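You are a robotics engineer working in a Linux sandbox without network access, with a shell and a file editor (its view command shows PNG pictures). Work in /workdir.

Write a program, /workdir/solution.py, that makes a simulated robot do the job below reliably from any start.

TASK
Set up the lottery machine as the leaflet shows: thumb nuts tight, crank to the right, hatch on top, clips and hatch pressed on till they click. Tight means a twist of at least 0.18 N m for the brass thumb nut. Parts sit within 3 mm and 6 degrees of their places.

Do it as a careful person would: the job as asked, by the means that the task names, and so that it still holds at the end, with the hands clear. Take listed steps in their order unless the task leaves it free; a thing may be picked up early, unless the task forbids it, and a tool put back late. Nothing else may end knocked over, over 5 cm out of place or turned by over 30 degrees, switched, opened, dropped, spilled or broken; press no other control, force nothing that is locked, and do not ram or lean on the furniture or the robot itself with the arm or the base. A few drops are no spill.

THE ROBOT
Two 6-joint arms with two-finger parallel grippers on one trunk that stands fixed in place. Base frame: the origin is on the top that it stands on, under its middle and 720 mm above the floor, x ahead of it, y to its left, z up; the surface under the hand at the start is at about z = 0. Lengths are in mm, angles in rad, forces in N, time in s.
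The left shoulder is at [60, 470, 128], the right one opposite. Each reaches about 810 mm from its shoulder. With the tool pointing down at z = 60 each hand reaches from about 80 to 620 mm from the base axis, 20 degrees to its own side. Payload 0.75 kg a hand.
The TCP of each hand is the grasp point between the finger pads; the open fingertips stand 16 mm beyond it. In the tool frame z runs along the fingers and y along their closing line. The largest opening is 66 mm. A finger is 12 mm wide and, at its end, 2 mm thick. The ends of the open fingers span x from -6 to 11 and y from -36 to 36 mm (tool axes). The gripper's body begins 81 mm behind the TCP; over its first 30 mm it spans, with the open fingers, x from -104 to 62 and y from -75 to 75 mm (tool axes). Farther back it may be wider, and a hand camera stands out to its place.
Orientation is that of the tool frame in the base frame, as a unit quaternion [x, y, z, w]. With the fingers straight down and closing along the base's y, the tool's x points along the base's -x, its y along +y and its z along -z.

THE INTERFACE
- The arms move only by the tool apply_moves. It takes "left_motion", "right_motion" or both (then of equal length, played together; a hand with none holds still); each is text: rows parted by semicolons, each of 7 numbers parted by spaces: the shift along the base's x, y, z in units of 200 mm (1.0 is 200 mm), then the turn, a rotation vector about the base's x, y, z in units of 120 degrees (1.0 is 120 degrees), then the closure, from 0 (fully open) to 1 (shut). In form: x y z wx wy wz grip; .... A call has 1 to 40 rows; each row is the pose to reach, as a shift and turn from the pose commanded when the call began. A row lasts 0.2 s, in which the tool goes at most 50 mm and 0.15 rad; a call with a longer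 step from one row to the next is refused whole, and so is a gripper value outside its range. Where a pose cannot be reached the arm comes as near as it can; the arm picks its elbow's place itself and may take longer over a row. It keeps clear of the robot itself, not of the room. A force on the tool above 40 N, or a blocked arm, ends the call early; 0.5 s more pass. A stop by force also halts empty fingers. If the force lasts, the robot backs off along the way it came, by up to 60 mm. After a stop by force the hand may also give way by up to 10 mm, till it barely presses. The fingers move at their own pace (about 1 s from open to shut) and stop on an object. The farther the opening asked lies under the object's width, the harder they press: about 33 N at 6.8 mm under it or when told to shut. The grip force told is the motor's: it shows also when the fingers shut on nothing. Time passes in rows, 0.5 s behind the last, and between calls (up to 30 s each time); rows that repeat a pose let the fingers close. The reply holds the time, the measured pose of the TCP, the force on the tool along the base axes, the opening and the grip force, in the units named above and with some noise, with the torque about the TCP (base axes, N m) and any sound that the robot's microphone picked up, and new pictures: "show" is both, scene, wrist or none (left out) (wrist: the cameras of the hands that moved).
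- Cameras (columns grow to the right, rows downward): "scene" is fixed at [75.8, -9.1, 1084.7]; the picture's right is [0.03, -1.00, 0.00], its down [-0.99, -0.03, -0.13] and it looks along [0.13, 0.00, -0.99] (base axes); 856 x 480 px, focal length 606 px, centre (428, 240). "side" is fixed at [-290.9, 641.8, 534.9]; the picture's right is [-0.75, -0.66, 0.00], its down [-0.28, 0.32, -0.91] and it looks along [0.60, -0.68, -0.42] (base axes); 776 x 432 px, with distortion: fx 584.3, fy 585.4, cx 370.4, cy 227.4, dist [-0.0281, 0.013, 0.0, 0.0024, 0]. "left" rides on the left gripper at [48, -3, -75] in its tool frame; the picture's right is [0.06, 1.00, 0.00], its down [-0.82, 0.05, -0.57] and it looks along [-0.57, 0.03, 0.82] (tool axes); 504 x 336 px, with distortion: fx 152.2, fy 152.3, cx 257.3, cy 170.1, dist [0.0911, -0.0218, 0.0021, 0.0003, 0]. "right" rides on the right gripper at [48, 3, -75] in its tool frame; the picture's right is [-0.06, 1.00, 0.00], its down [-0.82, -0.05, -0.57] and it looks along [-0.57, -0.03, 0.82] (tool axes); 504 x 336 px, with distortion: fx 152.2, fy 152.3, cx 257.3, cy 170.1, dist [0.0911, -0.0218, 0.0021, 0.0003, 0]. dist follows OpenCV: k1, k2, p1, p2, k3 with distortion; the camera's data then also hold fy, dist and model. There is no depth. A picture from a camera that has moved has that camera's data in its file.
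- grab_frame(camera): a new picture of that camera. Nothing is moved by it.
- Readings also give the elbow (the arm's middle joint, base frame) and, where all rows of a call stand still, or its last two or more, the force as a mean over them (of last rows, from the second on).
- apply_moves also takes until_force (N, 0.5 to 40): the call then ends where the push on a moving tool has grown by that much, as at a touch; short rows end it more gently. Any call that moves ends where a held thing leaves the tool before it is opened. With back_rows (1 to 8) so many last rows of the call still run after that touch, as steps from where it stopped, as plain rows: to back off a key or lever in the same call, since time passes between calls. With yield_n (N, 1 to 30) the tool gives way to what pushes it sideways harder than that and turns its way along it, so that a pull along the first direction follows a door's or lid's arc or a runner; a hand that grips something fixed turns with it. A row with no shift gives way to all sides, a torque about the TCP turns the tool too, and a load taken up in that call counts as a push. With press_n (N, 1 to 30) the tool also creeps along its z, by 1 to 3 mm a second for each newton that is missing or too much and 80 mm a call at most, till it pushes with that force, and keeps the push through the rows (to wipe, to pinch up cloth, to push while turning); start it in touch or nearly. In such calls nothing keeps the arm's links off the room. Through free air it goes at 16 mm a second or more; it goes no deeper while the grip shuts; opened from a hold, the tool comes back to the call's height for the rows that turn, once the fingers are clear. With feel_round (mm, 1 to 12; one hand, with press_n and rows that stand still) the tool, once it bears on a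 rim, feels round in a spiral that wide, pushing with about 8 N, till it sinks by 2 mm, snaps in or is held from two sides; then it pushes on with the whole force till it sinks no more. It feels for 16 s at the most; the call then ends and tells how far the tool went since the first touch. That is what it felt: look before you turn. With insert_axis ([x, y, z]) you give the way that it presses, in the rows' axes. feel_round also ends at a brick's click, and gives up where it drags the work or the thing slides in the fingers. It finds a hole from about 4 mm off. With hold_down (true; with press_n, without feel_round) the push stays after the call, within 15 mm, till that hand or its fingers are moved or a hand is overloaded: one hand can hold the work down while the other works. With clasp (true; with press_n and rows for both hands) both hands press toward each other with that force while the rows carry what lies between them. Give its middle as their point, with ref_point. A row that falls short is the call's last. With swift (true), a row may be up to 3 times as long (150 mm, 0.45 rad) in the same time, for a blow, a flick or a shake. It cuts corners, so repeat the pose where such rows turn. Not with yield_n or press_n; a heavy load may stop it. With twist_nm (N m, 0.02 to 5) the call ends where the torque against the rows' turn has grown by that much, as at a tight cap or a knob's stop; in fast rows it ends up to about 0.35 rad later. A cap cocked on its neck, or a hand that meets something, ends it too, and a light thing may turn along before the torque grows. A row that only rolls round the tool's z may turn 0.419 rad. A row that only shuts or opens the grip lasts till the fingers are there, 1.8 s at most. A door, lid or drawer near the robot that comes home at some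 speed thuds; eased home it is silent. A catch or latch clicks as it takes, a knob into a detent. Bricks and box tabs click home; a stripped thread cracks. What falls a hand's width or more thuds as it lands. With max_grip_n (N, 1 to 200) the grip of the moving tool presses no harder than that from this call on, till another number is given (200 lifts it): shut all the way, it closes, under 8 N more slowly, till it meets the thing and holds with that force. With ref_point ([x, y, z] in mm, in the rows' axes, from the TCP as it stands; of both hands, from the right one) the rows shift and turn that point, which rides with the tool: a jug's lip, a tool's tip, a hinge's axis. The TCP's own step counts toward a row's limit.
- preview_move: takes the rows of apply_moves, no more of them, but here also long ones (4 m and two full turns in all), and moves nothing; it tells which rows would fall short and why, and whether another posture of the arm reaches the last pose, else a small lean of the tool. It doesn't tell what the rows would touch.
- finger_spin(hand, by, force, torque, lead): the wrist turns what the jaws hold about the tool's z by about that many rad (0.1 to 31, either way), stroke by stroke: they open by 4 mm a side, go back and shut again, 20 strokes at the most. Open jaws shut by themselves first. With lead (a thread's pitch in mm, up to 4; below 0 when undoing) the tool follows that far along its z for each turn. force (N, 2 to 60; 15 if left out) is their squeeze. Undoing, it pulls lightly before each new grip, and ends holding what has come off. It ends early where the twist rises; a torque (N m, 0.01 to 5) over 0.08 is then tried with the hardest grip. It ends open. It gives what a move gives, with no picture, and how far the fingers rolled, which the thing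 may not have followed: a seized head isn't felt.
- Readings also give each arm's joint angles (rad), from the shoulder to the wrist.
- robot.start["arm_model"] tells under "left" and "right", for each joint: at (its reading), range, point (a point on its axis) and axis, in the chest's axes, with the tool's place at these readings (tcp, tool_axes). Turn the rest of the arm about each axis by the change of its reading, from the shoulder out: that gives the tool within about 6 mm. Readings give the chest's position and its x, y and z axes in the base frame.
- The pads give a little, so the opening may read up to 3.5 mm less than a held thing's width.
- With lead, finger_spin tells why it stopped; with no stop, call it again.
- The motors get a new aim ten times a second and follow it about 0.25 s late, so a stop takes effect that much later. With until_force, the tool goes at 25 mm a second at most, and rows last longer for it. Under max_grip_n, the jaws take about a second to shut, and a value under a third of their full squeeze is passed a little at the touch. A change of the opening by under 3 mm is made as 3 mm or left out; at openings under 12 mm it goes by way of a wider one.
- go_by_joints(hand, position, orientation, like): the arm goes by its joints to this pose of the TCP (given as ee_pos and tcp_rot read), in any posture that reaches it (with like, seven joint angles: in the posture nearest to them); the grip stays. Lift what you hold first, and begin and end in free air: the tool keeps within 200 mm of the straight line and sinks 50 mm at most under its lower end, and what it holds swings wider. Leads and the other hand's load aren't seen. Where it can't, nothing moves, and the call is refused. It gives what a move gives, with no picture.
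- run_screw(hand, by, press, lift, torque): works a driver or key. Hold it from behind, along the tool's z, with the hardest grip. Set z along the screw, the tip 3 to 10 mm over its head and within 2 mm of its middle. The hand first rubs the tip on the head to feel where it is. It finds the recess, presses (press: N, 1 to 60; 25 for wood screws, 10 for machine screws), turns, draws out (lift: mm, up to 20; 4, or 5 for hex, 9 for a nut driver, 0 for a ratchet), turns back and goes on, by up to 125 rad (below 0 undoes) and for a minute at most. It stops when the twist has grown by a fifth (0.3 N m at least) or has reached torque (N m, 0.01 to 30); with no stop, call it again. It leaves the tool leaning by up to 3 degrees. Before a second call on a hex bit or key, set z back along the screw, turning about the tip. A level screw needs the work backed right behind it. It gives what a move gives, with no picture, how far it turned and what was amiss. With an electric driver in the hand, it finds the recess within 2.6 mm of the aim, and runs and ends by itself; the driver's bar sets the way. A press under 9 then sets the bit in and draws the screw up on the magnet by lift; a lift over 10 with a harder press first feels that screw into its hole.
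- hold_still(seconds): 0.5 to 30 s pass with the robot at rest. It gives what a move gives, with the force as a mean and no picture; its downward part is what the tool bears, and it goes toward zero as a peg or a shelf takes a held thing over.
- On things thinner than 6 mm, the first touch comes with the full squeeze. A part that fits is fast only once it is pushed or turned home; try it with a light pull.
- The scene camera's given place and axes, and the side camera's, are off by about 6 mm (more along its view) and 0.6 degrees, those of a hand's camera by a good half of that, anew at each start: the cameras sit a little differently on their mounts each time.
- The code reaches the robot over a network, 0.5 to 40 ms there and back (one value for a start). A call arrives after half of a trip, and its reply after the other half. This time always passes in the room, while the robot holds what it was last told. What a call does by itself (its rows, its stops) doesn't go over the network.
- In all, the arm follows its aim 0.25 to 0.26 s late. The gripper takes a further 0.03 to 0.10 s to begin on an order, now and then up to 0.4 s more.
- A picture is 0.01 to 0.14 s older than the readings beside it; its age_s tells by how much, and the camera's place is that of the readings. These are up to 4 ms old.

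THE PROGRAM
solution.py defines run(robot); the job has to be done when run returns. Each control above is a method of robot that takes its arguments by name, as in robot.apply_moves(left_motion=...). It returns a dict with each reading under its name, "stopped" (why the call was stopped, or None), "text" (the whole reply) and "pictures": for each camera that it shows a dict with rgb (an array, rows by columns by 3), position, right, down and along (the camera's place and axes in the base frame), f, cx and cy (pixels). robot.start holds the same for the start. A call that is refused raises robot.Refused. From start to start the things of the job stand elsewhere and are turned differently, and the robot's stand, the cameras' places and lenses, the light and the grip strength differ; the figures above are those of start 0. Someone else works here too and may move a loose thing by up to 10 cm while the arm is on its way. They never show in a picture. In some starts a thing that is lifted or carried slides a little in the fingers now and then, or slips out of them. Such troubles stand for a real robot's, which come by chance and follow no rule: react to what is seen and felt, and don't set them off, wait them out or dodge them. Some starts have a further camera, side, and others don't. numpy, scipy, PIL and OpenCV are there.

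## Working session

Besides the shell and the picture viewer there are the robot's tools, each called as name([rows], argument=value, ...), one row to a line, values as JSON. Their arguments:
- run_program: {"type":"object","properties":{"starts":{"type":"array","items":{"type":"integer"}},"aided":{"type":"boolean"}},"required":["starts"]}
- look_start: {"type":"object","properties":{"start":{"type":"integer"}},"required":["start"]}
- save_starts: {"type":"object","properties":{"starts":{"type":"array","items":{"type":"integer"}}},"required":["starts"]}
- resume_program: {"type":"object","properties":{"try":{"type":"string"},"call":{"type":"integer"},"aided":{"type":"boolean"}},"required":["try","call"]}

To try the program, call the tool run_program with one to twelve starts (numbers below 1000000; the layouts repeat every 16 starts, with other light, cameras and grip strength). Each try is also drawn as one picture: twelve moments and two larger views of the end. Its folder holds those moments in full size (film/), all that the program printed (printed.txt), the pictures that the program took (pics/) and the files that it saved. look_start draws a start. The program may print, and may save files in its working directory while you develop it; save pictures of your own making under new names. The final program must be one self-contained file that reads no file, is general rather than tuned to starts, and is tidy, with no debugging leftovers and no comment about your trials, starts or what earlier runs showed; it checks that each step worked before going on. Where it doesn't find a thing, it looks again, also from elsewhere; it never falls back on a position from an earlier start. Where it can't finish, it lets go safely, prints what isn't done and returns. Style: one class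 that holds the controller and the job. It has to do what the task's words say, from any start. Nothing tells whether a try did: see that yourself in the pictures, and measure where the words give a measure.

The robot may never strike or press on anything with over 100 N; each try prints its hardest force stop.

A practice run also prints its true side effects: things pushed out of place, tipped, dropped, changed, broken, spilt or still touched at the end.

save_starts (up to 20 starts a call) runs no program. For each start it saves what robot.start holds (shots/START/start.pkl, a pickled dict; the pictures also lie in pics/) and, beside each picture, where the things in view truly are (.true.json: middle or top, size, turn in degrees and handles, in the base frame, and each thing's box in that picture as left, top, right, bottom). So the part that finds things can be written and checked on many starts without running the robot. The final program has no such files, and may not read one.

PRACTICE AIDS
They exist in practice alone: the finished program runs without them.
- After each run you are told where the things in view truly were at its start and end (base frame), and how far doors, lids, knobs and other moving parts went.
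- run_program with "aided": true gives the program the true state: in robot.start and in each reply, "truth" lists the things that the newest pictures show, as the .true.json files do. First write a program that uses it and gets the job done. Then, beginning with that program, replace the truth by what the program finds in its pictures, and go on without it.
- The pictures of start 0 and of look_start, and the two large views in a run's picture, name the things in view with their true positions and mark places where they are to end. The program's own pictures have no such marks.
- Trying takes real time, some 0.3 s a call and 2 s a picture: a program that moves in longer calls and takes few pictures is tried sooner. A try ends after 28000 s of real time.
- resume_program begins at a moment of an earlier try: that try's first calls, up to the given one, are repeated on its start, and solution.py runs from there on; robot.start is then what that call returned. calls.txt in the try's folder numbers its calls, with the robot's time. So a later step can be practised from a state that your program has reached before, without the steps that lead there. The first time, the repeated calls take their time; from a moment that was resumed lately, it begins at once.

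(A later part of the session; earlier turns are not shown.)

View /workdir/tmp/m.png

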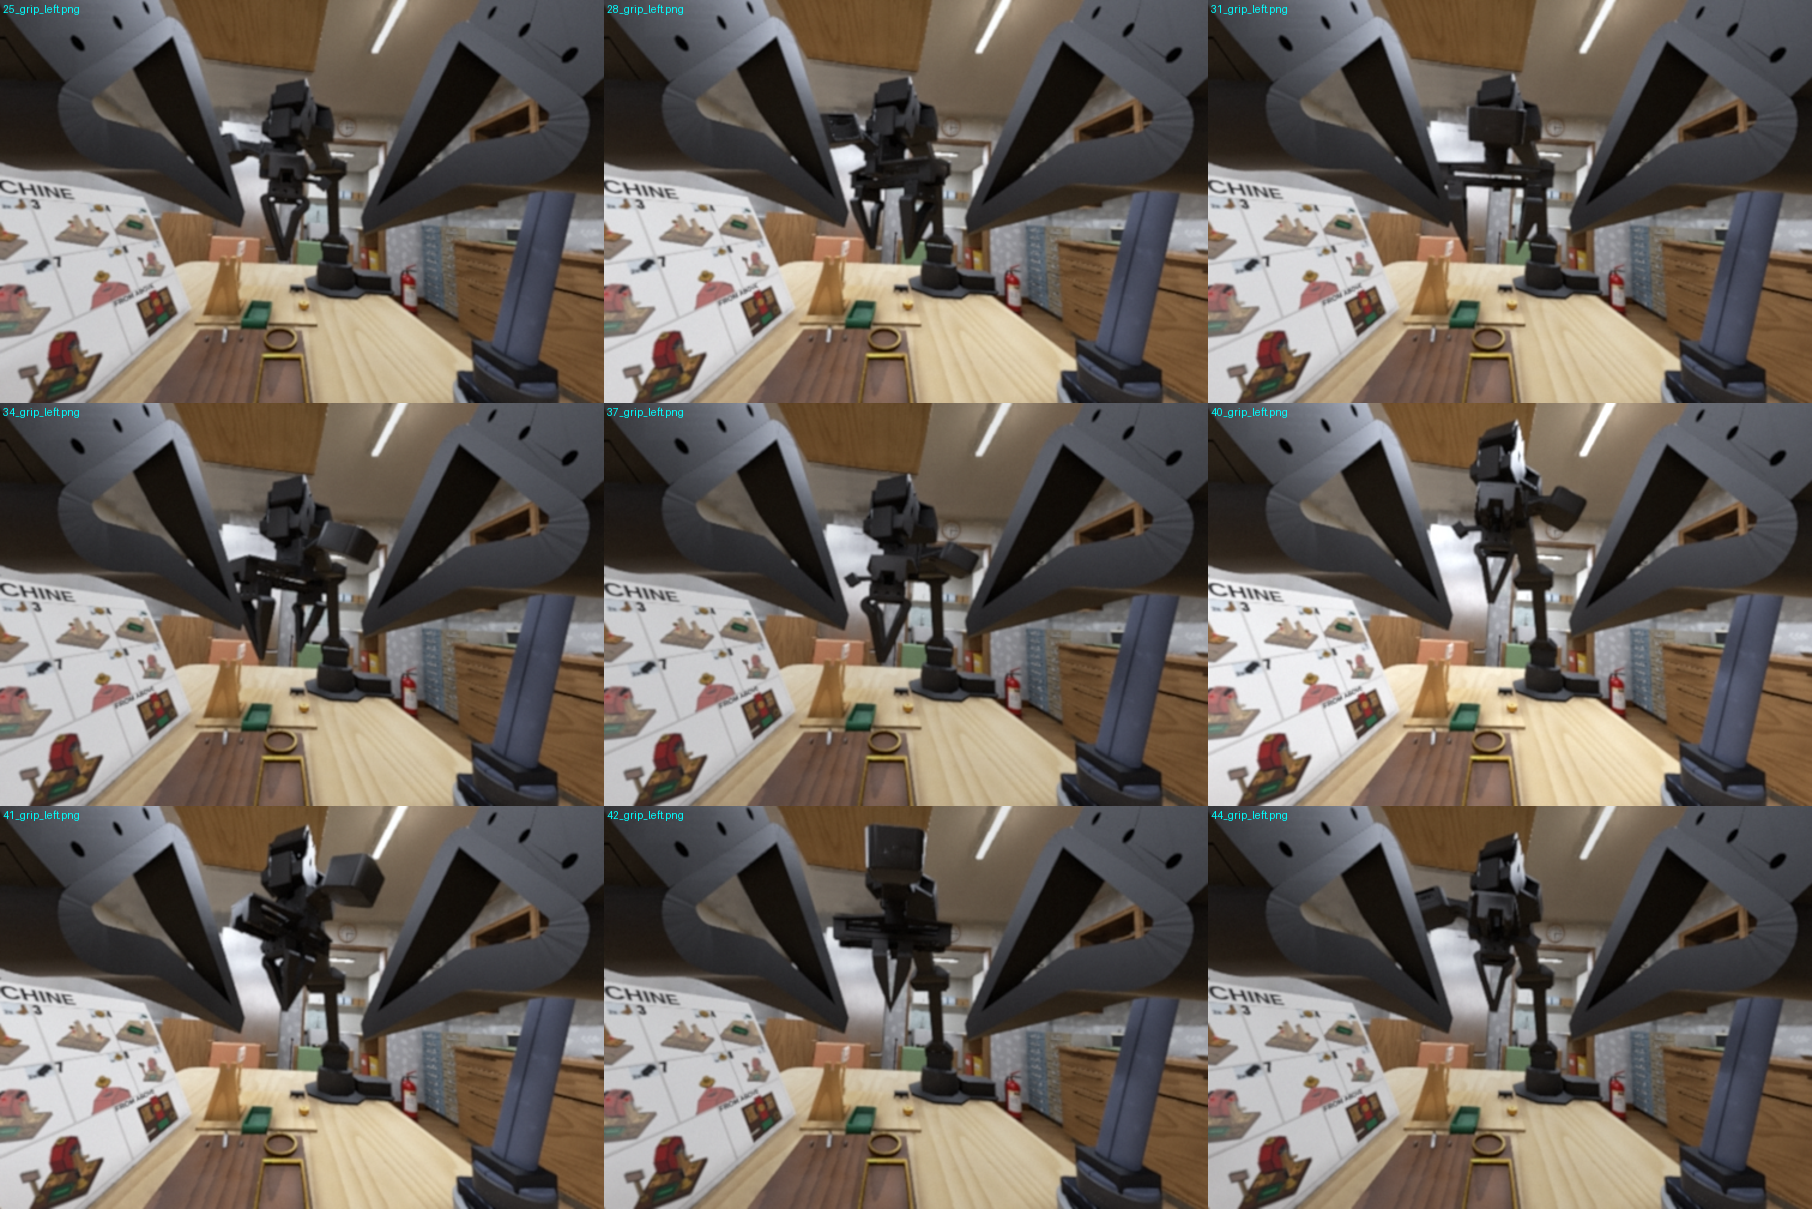

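View /workdir/tmp/m2.png

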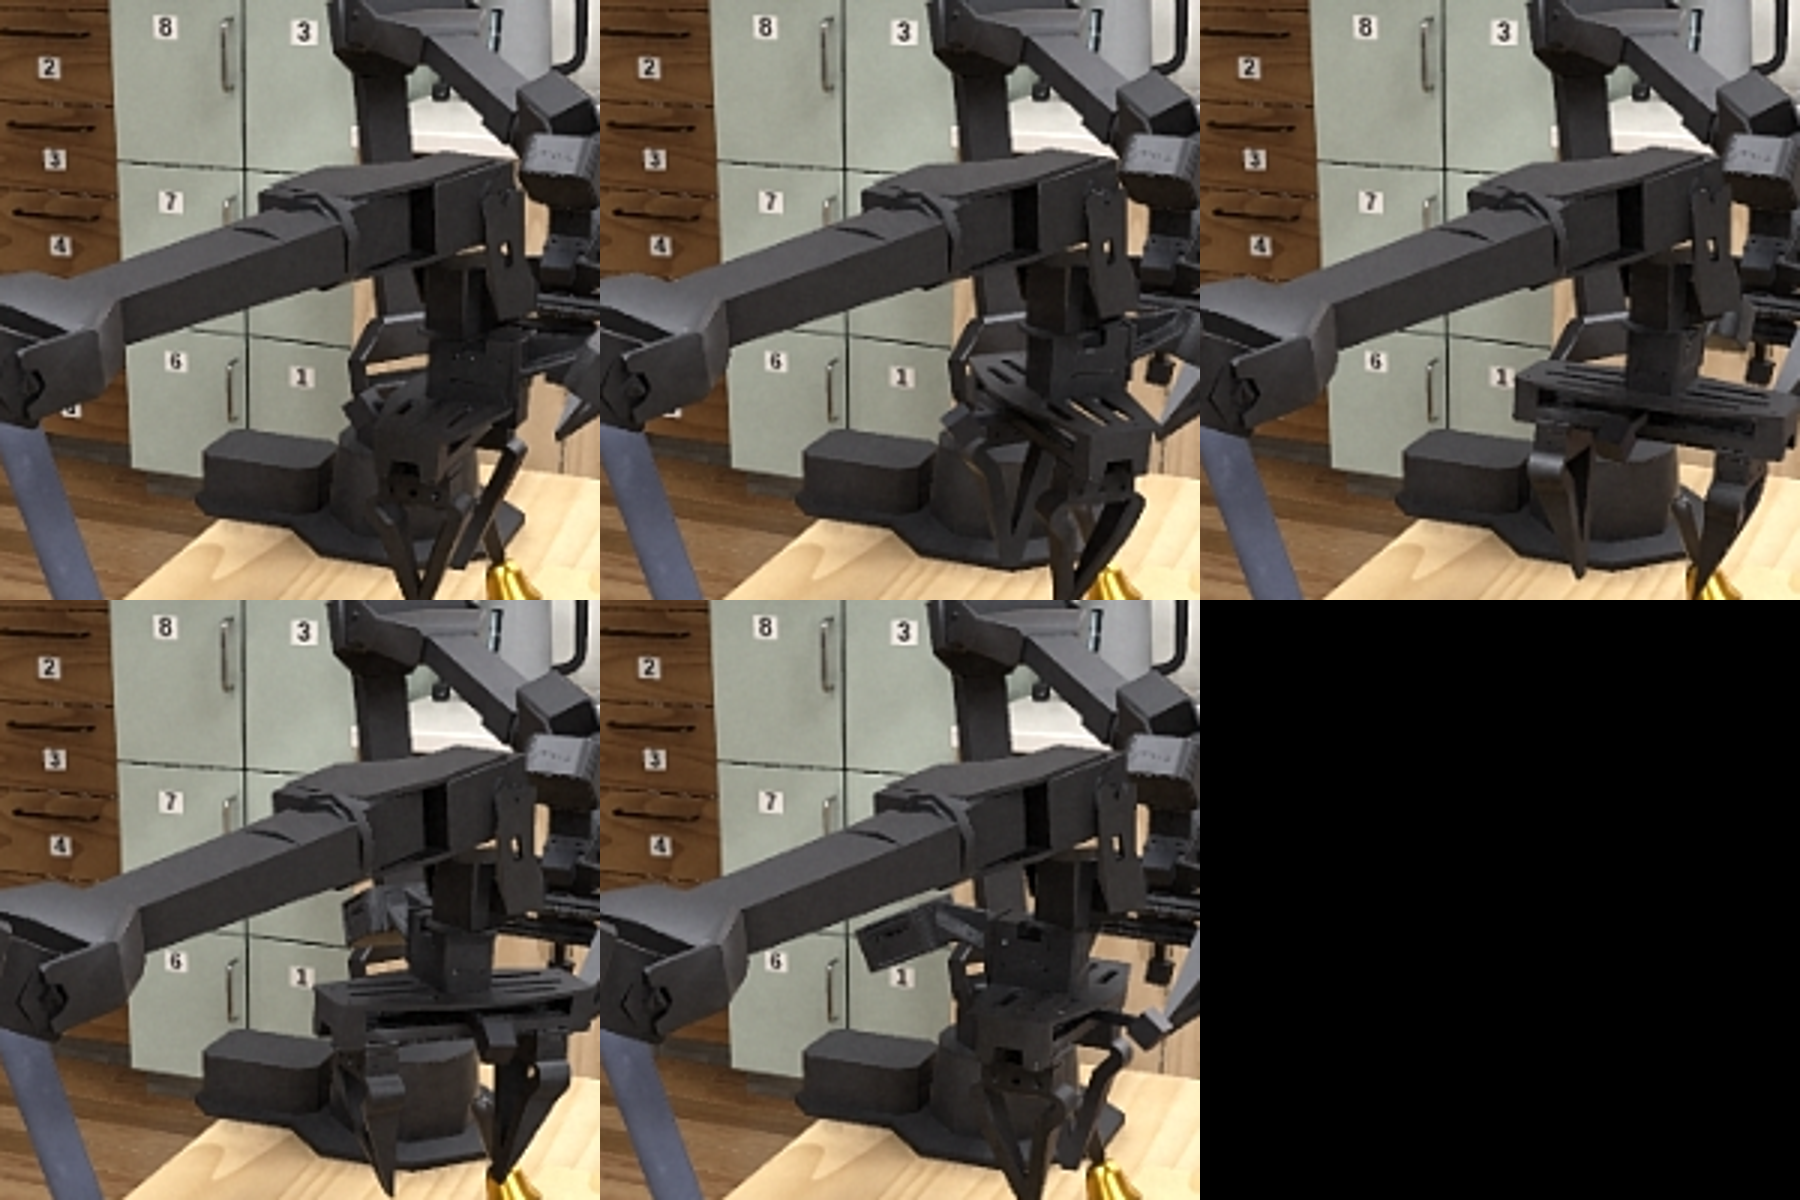

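```bash
cd /workdir; python3 - <<'EOF'
exec(open('/workdir/dev/xlib.py').read())
import glob
np.set_printoptions(precision=3)
def fk(m,q):
    R=np.array(m['tool_axes']).T; p=np.array(m['tcp'])
    for i in range(6,-1,-1):
        a=np.array(m['axis'][i]); 
        if not a.any(): continue
        Q=Rot.from_rotvec(a/np.linalg.norm(a)*(q[i]-m['at'][i])).as_matrix(); c=np.array(m['point'][i])
        p=Q@(p-c)+c; R=Q@R
    return p+[0,0,128],R
st=pickle.load(open('shots/7/start.pkl','rb'))
for f in sorted(glob.glob('runs/004_start7/snap_*.pkl'))[1:70:3]:
    d=pickle.load(open(f,'rb')); h=d['cam']; r=d['reading']; p=d['pictures'][h]
    Rt=Rot.from_quat(r[h+'_tcp_rot']).as_matrix()
    pf,Rf=fk(st['arm_model'][h],r[h+'_joint angles'])
    print(h,Rt.T@(p['position']-np.array(r[h+'_ee_pos'])),Rt.T@p['along'],Rt.T@p['right'],'fk',pf-r[h+'_ee_pos'],np.degrees(Rot.from_matrix(Rf@Rt.T).as_rotvec()), r[h+'_joint angles'][6])
EOF
```

```text
left [ 47.862  -2.004 -75.214] [-0.574  0.036  0.818] [ 0.061  0.998 -0.   ] fk [ 0.005 -0.082 -0.104] [-0.023  0.058  0.083] 1.016
left [ 48.446  -3.512 -75.457] [-0.574  0.035  0.818] [ 0.06   0.998 -0.001] fk [ 0.253 -0.022  0.017] [-0.007  0.026  0.008] -1.342
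left [ 47.455  -3.173 -75.693] [-0.573  0.035  0.819] [ 0.06   0.998 -0.   ] fk [ 0.584 -0.334  0.041] [ 0.02  -0.016 -0.075] -2.121
left [ 47.512  -2.01  -75.128] [-0.574  0.036  0.818] [0.063 0.998 0.001] fk [0.104 0.258 0.259] [-0.073 -0.105  0.017] 1.936
left [ 48.637  -2.494 -75.512] [-0.576  0.034  0.817] [0.062 0.998 0.002] fk [ 0.04   0.184 -0.052] [-0.067 -0.048  0.157] 0.592
left [ 48.254  -3.402 -75.233] [-0.574  0.034  0.818] [0.061 0.998 0.001] fk [-0.017  0.005 -0.324] [0.058 0.162 0.048] -1.52
left [ 48.644  -2.247 -75.803] [-0.575  0.035  0.818] [ 0.06   0.998 -0.   ] fk [ 0.002  0.646 -0.059] [ 0.14   0.045 -0.009] 0.808
left [ 48.099  -3.748 -75.64 ] [-0.574  0.036  0.818] [ 0.06   0.998 -0.002] fk [0.013 0.025 0.381] [-0.059 -0.062 -0.107] -1.407
left [ 48.563  -2.528 -75.267] [-0.574  0.035  0.818] [0.061 0.998 0.   ] fk [-0.012 -0.26  -0.135] [ 0.009  0.035 -0.048] 0.918
left [ 47.827  -3.508 -75.708] [-0.572  0.034  0.819] [ 0.059  0.998 -0.   ] fk [ 0.158 -0.021  0.186] [ 0.027 -0.097 -0.099] -1.747
left [ 48.648  -2.437 -75.55 ] [-0.575  0.036  0.817] [ 0.062  0.998 -0.   ] fk [-0.07  -0.014  0.132] [ 0.07  -0.075 -0.012] 0.639
left [ 47.807  -2.653 -75.721] [-0.575  0.036  0.817] [ 0.062  0.998 -0.001] fk [-0.077 -0.667  0.557] [-0.17  -0.019  0.033] 1.606
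right [ 46.72    4.155 -74.389] [-0.574 -0.035  0.818] [-0.059  0.998  0.001] fk [-0.153 -0.001  0.113] [-0.092  0.011 -0.015] -0.298
right [ 47.324   3.861 -73.674] [-0.575 -0.033  0.818] [-0.058  0.998  0.   ] fk [ 0.131 -0.26  -0.014] [-0.022 -0.09  -0.022] -0.901
right [ 46.149   2.932 -74.302] [-0.574 -0.036  0.818] [-0.059  0.998  0.002] fk [-0.07  -0.228  0.159] [ 0.024 -0.079 -0.132] -1.08
right [ 48.035   4.551 -74.486] [-0.574 -0.035  0.818] [-0.06   0.998  0.001] fk [ 0.133 -0.27  -0.078] [-0.07  -0.    -0.072] 1.628
right [ 46.925   4.087 -74.404] [-0.573 -0.035  0.819] [-0.059  0.998  0.001] fk [-0.181  0.54   0.574] [ 0.026 -0.041  0.072] -0.044
right [ 47.335   1.723 -73.874] [-0.574 -0.034  0.818] [-0.059  0.998 -0.   ] fk [-0.011 -0.222  0.202] [-0.033 -0.044 -0.027] -2.063
right [ 48.156   4.575 -74.499] [-0.575 -0.032  0.817] [-0.058  0.998 -0.001] fk [-0.158  0.208  0.228] [0.04  0.003 0.053] 1.609
right [ 47.662   4.507 -74.513] [-0.575 -0.034  0.818] [-0.058  0.998  0.   ] fk [-0.033 -0.183 -0.257] [-0.039  0.024 -0.04 ] 0.932
right [ 47.187   2.82  -73.284] [-0.575 -0.035  0.818] [-0.059  0.998  0.001] fk [-0.121  0.096 -0.356] [-0.     0.02  -0.032] -1.768
right [ 49.005   4.407 -75.079] [-0.575 -0.035  0.817] [-0.06   0.998  0.   ] fk [ 0.414 -0.107 -0.287] [-0.109 -0.021 -0.098] 2.313
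right [ 46.236   2.451 -74.433] [-0.574 -0.033  0.818] [-0.058  0.998 -0.   ] fk [ 0.536  0.128 -0.176] [0.051 0.056 0.072] -0.229
```

```bash
cd /workdir; cat > dev/geo.py <<'EOF'
import numpy as np
import cv2
from scipy.spatial import ConvexHull
from scipy.spatial.transform import Rotation


# ------------------------------------------------------------------ poses (4 x 4, mm)
def pose(p=(0, 0, 0), R=None):
    T = np.eye(4)
    T[:3, 3] = p
    if R is not None:
        T[:3, :3] = R
    return T


def shift(x=0., y=0., z=0.):
    return pose((x, y, z))


def turn(axis, degrees):
    return pose(R=Rotation.from_euler(axis, degrees, degrees=True).as_matrix())


def flat(x, y, z, yaw):
    return shift(x, y, z) @ turn('z', yaw)


def inv(T):
    return pose(-T[:3, :3].T @ T[:3, 3], T[:3, :3].T)


def put(T, P):
    return np.asarray(P) @ T[:3, :3].T + T[:3, 3]


def screw(v):
    return pose(v[:3], Rotation.from_rotvec(v[3:]).as_matrix())


def rotvec(R):
    return Rotation.from_matrix(R[:3, :3]).as_rotvec()


def unscrew(T):
    return np.r_[T[:3, 3], rotvec(T)]


def yaw_of(T):
    return np.degrees(np.arctan2(T[1, 0] - T[0, 1], T[0, 0] + T[1, 1]))


def tilt_of(T):
    return np.degrees(np.arccos(np.clip(T[2, 2], -1, 1)))


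def wrap(a, period=360.):
    return (a + period / 2) % period - period / 2


def unit(v):
    return v / np.maximum(np.linalg.norm(v, axis=-1, keepdims=True), 1e-9)


def rect(x0, x1, y0, y1):
    return [(x0, y0), (x1, y0), (x1, y1), (x0, y1)]


def ngon(r, n, phase=0.):
    a = phase + np.arange(n) * 2 * np.pi / n
    return np.c_[r * np.cos(a), r * np.sin(a)]


# ------------------------------------------------------------------ shapes
class Shape:
    """A rigid body: convex solids that hide and collide, and edge samples to be found in pictures."""

    def __init__(self, step=3.):
        self.step = step
        self.rows = []      # place, direction, the two faces' normals, rounding
        self.flanks = []    # round walls, whose outline depends on the view
        self.solids = []
        self.corners = []

    def solid(self, points, T=np.eye(4)):
        points = put(T, points)
        planes = ConvexHull(points).equations
        self.solids.append(planes[np.unique(planes.round(4), axis=0, return_index=True)[1]])
        self.corners.append(points)

    def edge(self, a, b, n1, n2, r=0., T=np.eye(4), count=None):
        a, b = put(T, a), put(T, b)
        n1, n2 = (T[:3, :3] @ unit(np.asarray(n, float)) for n in (n1, n2))
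        count = count or max(1, round(np.linalg.norm(b - a) / self.step))
        for t in (np.arange(count) + .5) / count:
            self.rows.append([*(a + (b - a) * t), *unit(b - a), *n1, *n2, r])

    def prism(self, outline, z0, z1, r=0., T=np.eye(4), solid=True, ends=(True, True)):
        """The outline runs anticlockwise round the matter."""
        P = np.asarray(outline, float)
        Q = np.roll(P, -1, 0)
        N = unit(np.c_[Q[:, 1] - P[:, 1], P[:, 0] - Q[:, 0], np.zeros(len(P))])
        for i in range(len(P)):
            for z, up, wanted in ((z0, -1, ends[0]), (z1, 1, ends[1])):
                if wanted:
                    self.edge((*P[i], z), (*Q[i], z), N[i], (0, 0, up), r, T)
            if N[i] @ N[i - 1] < .9:
                self.edge((*P[i], z0), (*P[i], z1), N[i], N[i - 1], r, T)
        if solid:
            self.solid([(*p, z) for p in P for z in (z0, z1)], T)

    def circle(self, radius, z, n1, n2, r=0., T=np.eye(4)):
        """n1 and n2 are the two faces' normals as (outward, upward)."""
        count = max(10, round(2 * np.pi * radius / self.step))
        for c, s in ngon(1, count):
            p, t = np.array([radius * c, radius * s, z]), np.array([-s, c, 0])
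            self.edge(p - t, p + t, *[(n[0] * c, n[0] * s, n[1]) for n in (n1, n2)], r, T, 1)

    def cone(self, r0, z0, r1, z1, r=0., T=np.eye(4), ends=(True, True)):
        wall = (z1 - z0, r0 - r1)
        for radius, z, up, wanted in ((r0, z0, -1, ends[0]), (r1, z1, 1, ends[1])):
            if wanted:
                self.circle(radius, z, wall, (0, up), r, T)
        self.flanks.append((r0, z0, r1, z1, T))
        self.solid([(*p, z) for radius, z in ((r0, z0), (r1, z1)) for p in ngon(radius, 12)], T)

    def done(self):
        self.rows = np.array(self.rows)
        self.points = np.vstack(self.corners)
        self.low, self.high = self.points.min(0), self.points.max(0)
        self.planes = np.vstack(self.solids)
        self.starts = np.cumsum([0] + [len(s) for s in self.solids[:-1]])
        return self

    def hides(self, P, eye, inset=.35):
        """Which of the points lie behind this body, as seen from the eye (all in its own frame)."""
        at_eye = self.planes[:, :3] @ eye + self.planes[:, 3] + inset
        rate = (P - eye) @ self.planes[:, :3].T
        t = -at_eye / np.where(np.abs(rate) < 1e-9, 1e-9, rate)
        enter = np.maximum.reduceat(np.where(rate <= -1e-9, t, 0), self.starts, 1)
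        leave = np.minimum.reduceat(np.where(rate > -1e-9, t, 1), self.starts, 1)
        return (np.maximum(enter, 0) < np.minimum(leave, 1)).any(1)

    def gap(self, P):
        """Distance of points (in its own frame) from the body; a little short near corners."""
        return np.maximum.reduceat(P @ self.planes[:, :3].T + self.planes[:, 3], self.starts, 1).min(1)

    def seen_from(self, eye):
        """Edge samples that face the eye: place, direction, and the outward normal where it is outline."""
        P, D, n1, n2, r = np.split(self.rows, [3, 6, 9, 12], 1)
        ray = unit(eye - P)
        f1, f2 = (n1 * ray).sum(1), (n2 * ray).sum(1)
        mid = unit(n1 + n2)
        out = unit(np.cross(D, ray))
        out *= np.sign((out * mid).sum(1, keepdims=True))
        outline = ((f1 > .03) != (f2 > .03))[:, None]
        P = P - r * mid / (mid * n1).sum(1, keepdims=True) + r * np.where(outline, out, mid)
        keep = np.maximum(f1, f2) > .03
        P, D, out = [P[keep]], [D[keep]], [(out * outline)[keep]]
        for r0, z0, r1, z1, T in self.flanks:
            e = put(inv(T), eye)
            slope = (r1 - r0) / (z1 - z0)
            c = (r0 + slope * (e[2] - z0)) / max(np.hypot(e[0], e[1]), 1e-6)
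            if abs(c) < .98:
                count = max(1, round((z1 - z0) / self.step))
                t = ((np.arange(count) + .5) / count)[:, None]
                for a in np.arctan2(e[1], e[0]) + np.array([-1, 1]) * np.arccos(c):
                    n = np.array([np.cos(a), np.sin(a), 0])
                    lo, hi = put(T, r0 * n + (0, 0, z0)), put(T, r1 * n + (0, 0, z1))
                    P.append(lo + (hi - lo) * t)
                    D.append(np.tile(unit(hi - lo), (count, 1)))
                    out.append(np.tile(T[:3, :3] @ unit(n - (0, 0, slope)), (count, 1)))
        P, D, out = np.vstack(P), np.vstack(D), np.vstack(out)
        keep = ~self.hides(P, eye)
        return P[keep], D[keep], out[keep]
EOF
cat > dev/shapes0.py <<'EOF'
ON_EDGE = pose(R=np.array([[0., 0, 1], [1, 0, 0], [0, 1, 0]]))   # outline in (y, z), depth along x
PAR = dict(
 plinth=dict(top=20, r=1.0, sx=92, sy=40, px=95, py=28, stud_r=3, stud_h=20, pin_r=2.5, pin_h=6, fx=0, fy=-58, fw=48, fd=31, ft=4, fh=5, rx=85, ry=-56, ri=25.5, ro=29, rh=4, kx=-88, ky=-56, kw=11, kd=8, kt=3, kh=26),
 upright=dict(thick=12, foot=8, half=40, base=40, neck=108, head=18, notch=6, seat=111, hx=17, px=20, py=28, hr=3.6, pr=3.6),
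 drum=dict(w=25, r=.8, hole=16, hub_r=9, hub=30, axle_r=4.5, left=58, right=66, arm=4, arm_w=5, drop=40, knob_r=6, knob=96, depth=10),
 dish=dict(wall=3, r=1.2, floor=3),
 sign=dict(panel=98, pw=6.5, pd=4, r=.8),
 nut=dict(r=13.2, boss=7, boss_h=5, hole=3),
 clip=dict(w=8, l=21.5, z=7, r=1., lw=9, ll=22.5, lt=4, tw=5, tl=5, tz=2),
 hatch=dict(plug=15, z0=8, z1=11, z2=14, stem=6, z3=22, knob=8, r=1.5, r1=.7),
 bell=dict(z0=2, r1=17, z1=14, r2=12, z2=34, r3=6, z3=42, h=6, z4=80, k=7, z5=87, k2=3.5),
)
def mk_plinth(top, r, sx, sy, px, py, stud_r, stud_h, pin_r, pin_h, fx, fy, fw, fd, ft, fh, rx, ry, ri, ro, rh, kx, ky, kw, kd, kt, kh):
    s = Shape(5)
    s.prism(rect(-120, 120, -95, 95), 0, top, r)
    s.step = 2.5
    for side in (-1, 1):
        s.cone(stud_r, top, stud_r, top + stud_h, T=shift(side * sx, sy), ends=(0, 1))
        for y in (sy - py, sy + py):
            s.cone(pin_r, top, pin_r, top + pin_h, T=shift(side * px, y), ends=(0, 1))
    for x, y, w, d, t, h, step in ((fx, fy, fw, fd, ft, fh, 4), (kx, ky, kw, kd, kt, kh, 2.5)):
        s.step = step
        T = shift(x, y)
        s.prism(rect(-w, w, -d, d), top, top + h, T=T, solid=False)
        s.prism(rect(t - w, w - t, t - d, d - t)[::-1], top, top + h, T=T, solid=False)
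        for box in (rect(-w, w, -d, t - d), rect(-w, w, d - t, d), rect(-w, t - w, -d, d), rect(w - t, w, -d, d)):
            s.solid([(*p, z) for p in box for z in (top, top + h)], T)
    s.step = 4
    T = shift(rx, ry)
    for radius, out in ((ri, -1), (ro, 1)):
        s.circle(radius, top + rh, (out, 0), (0, 1), T=T)
    return s.done()
def mk_upright(thick, foot, half, base, neck, head, notch, seat, hx, px, py, hr, pr):
    s = Shape(3)
    x0 = -35 + thick
    prof = [(-base, 0), (base, 0), (base, foot), (head, neck), (head, 125), (notch, 125), (notch, seat), (-notch, seat), (-notch, 125), (-head, 125), (-head, neck), (-base, foot)]
    s.prism(prof, -35, x0, T=ON_EDGE, solid=False)
    s.rows = [r for r in s.rows if not (r[0] > x0 - .1 and r[2] < foot)]
    for piece in ([(-base, 0), (base, 0), (base, foot), (head, neck), (-head, neck), (-base, foot)], rect(-head, head, neck - 5, seat), rect(notch, head, neck, 125), rect(-head, -notch, neck, 125)):
        s.solid([(*p, x) for p in piece for x in (-35, x0)], ON_EDGE)
    n = len(s.rows)
    s.prism(rect(x0, 35, -half, half), 0, foot)
    s.rows[n:] = [r for r in s.rows[n:] if r[0] > x0 + .1]
    s.edge((x0, -half, foot), (x0, half, foot), (0, 0, 1), (1, 0, 0))
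    for x, y, r in ((hx, 0, hr), (px, py, pr), (px, -py, pr)):
        s.circle(r, foot, (0, 1), (0, 1), T=shift(x, y))
    return s.done()
def mk_drum(w, r, hole, hub_r, hub, axle_r, left, right, arm, arm_w, drop, knob_r, knob, depth):
    s = Shape(4)
    s.prism(ngon(70 / np.cos(np.pi / 8), 8, np.pi / 8), -w, w, r, ON_EDGE)
    s.step = 2.5
    s.circle(hole, 70, (0, 1), (0, 1))
    s.cone(axle_r, -left, axle_r, right, T=ON_EDGE)
    s.cone(hub_r, -hub, hub_r, hub, T=ON_EDGE)
    s.prism(rect(-arm_w, arm_w, -drop - arm_w, arm_w), right - arm, right, T=ON_EDGE)
    s.cone(knob_r, right, knob_r, knob, 1, shift(z=-drop) @ ON_EDGE)
    return s.done()
def mk_dish(wall, r, floor):
    s = Shape(3)
    s.prism(rect(-43, 43, -26, 26), 0, 22, r, solid=False)
    s.prism(rect(wall - 43, 43 - wall, wall - 26, 26 - wall)[::-1], floor, 22, solid=False)
    for box, top in ((rect(-43, 43, -26, wall - 26), 22), (rect(-43, 43, 26 - wall, 26), 22), (rect(-43, wall - 43, -26, 26), 22), (rect(43 - wall, 43, -26, 26), 22), (rect(-43, 43, -26, 26), floor)):
        s.solid([(*p, z) for p in box for z in (0, top)])
    return s.done()
def mk_sign(panel, pw, pd, r):
    s = Shape(3)
    s.prism(rect(-30, 30, -4, 4), panel, 140, r)
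    s.prism(rect(-pw, pw, -pd, pd), 24, panel, ends=(0, 0))
    return s.done()
def mk_nut(r, boss, boss_h, hole):
    s = Shape(2)
    s.cone(r, boss_h, r, 17)
    s.cone(boss, 0, boss, boss_h, ends=(1, 0))
    s.circle(hole, 17, (0, 1), (0, 1))
    return s.done()
def mk_clip(w, l, z, r, lw, ll, lt, tw, tl, tz):
    s = Shape(2)
    s.prism(rect(-w, w, -l, l), z, 19, r)
    s.prism(rect(-lw, lw, ll - lt, ll), 0, z, .3)
    s.prism(rect(-lw, lw, -ll, lt - ll), 0, z, .3)
    s.prism(rect(-tw, tw, -tl, tl), tz, z, ends=(1, 0))
    return s.done()
def mk_hatch(plug, z0, z1, z2, stem, z3, knob, r, r1):
    s = Shape(2.5)
    s.cone(plug, 0, plug, z0, ends=(1, 0))
    s.cone(21, z0, 21, z1, r1)
    s.solid([(*p, z) for radius, z in ((21, z1), (stem, z2)) for p in ngon(radius, 12)])
    s.cone(stem, z2, stem, z3, ends=(1, 0))
    s.cone(knob, z3, knob, 28, r)
    return s.done()
def mk_bell(z0, r1, z1, r2, z2, r3, z3, h, z4, k, z5, k2):
    s = Shape(3)
    s.cone(24, 0, 24, z0, ends=(1, 0))
    prof = [(24, z0), (r1, z1), (r2, z2), (r3, z3), (h, z4), (k, z5), (k2, 94)]
    for a, b in zip(prof, prof[1:]):
        s.cone(*a, *b, ends=(0, b[1] == 94))
    return s.done()
MK = dict(plinth=mk_plinth, upright=mk_upright, drum=mk_drum, dish=mk_dish, sign=mk_sign, nut=mk_nut, clip=mk_clip, hatch=mk_hatch, bell=mk_bell)
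EOF
cat > dev/view0.py <<'EOF'
class View:
    """One picture with its camera."""
    def __init__(self, pic):
        self.rgb = pic['rgb']
        self.height, self.width = self.rgb.shape[:2]
        self.f = np.array([pic['f'], pic.get('fy', pic['f'])])
        self.c = np.array([pic['cx'], pic['cy']]) - PIX0
        self.dist = np.asarray(pic.get('dist', np.zeros(5)), float)
        U, _, V = np.linalg.svd(np.c_[pic['right'], pic['down'], pic['along']])
        self.given = pose(pic['position'], U @ V)
        self.T = self.given.copy()
        self.tone = cv2.GaussianBlur(self.rgb.astype(np.float32), (0, 0), .6)

    def project(self, P):
        """Pixels of points given in the camera's frame."""
        q = P[..., :2] / np.maximum(P[..., 2:], 1e-3)
        x, y = q[..., 0], q[..., 1]
        k1, k2, p1, p2, k3 = self.dist
        r2 = np.minimum(x * x + y * y, 4.)
        k = 1 + r2 * (k1 + r2 * (k2 + r2 * k3))
        return np.stack([x * k + 2 * p1 * x * y + p2 * (r2 + 2 * x * x), y * k + p1 * (r2 + 2 * y * y) + 2 * p2 * x * y], -1) * self.f + self.c

    def inside(self, P, margin=3):
        uv = self.project(P)
        return (P[..., 2] > 5) & (uv > margin).all(-1) & (uv < (self.width - 1 - margin, self.height - 1 - margin)).all(-1)

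    def sample(self, image, uv):
        shape = uv.shape[:-1]
        uv = uv.reshape(-1, 2).astype(np.float32)
        pad = -len(uv) % 512
        grid = np.vstack([uv, np.zeros((pad, 2), np.float32)]).reshape(-1, 512, 2)
        got = cv2.remap(image, grid, None, cv2.INTER_LINEAR, borderMode=cv2.BORDER_REPLICATE)
        return got.reshape(len(uv) + pad, -1)[:len(uv)].reshape(*shape, -1)
PIX0 = 0.5
EOF
cat > dev/tools.py <<'EOF'
import pickle, glob, json, sys
from PIL import Image, ImageDraw
np.set_printoptions(precision=2, suppress=True, linewidth=200)
KIND = {'lottery plinth': 'plinth', 'drum upright': 'upright', 'red lottery drum': 'drum', 'green ball dish': 'dish', 'prize sign': 'sign', 'brass thumb nut': 'nut', 'black axle clip': 'clip', 'gold drum hatch': 'hatch', 'brass hand bell': 'bell'}
def true_poses(things):
    out = []
    for t in things:
        k = KIND.get(t['name'])
        if not k: continue
        T = flat(*t['centre'][:2], t['foot_top_z'][0], t['yaw'])
        if k == 'drum': T = flat(*t['centre'], t['yaw']) @ shift(-DRUM_OFF)
        out.append((k, T, t))
    return out
DRUM_OFF = 19.
def overlay(v, items, scale=3, box=None, colour=(0, 255, 255)):
    im = Image.fromarray(v.rgb); box = box or (0, 0, im.width, im.height)
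    im = im.crop(box).resize((int((box[2] - box[0]) * scale), int((box[3] - box[1]) * scale)), Image.BICUBIC)
    d = ImageDraw.Draw(im)
    for shape, T in items:
        C = inv(v.T) @ T
        P, D, O = shape.seen_from(inv(C)[:3, 3]); P = put(C, P)
        for (u, w) in (v.project(P[v.inside(P)]) + .5 - box[:2]) * scale:
            d.rectangle([u - .5, w - .5, u + .5, w + .5], fill=colour)
    return im
def sheet(ims, out, cols):
    w = max(i.width for i in ims); h = max(i.height for i in ims)
    W = Image.new('RGB', (w * cols, h * ((len(ims) + cols - 1) // cols)))
    for k, i in enumerate(ims): W.paste(i, ((k % cols) * w, (k // cols) * h))
    W.save(out)
EOF
cat > dev/t1.py <<'EOF'
for f in ('geo','shapes0','view0','tools'): exec(open(f'/workdir/dev/{f}.py').read())
S={k:MK[k](**PAR[k]) for k in MK}
ims=[]
for run,st,ns in (('004_start7',7,(2,4,9,31,23,48)),('005_start12',12,(3,8,15))):
    tp=true_poses(json.load(open(f'/workdir/shots/{st}/pics/000_scene.true.json'))['things'])
    for n in ns:
        d=pickle.load(open(f'/workdir/runs/{run}/snap_{n:03d}.pkl','rb')); v=View(d['pictures'][d['cam']])
        ims.append(overlay(v,[(S[k],T) for k,T,_ in tp],1.2).rotate(180))
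sheet(ims,'/workdir/tmp/m.png',3)
EOF
python3 dev/t1.py
```

```text
(no output)
```

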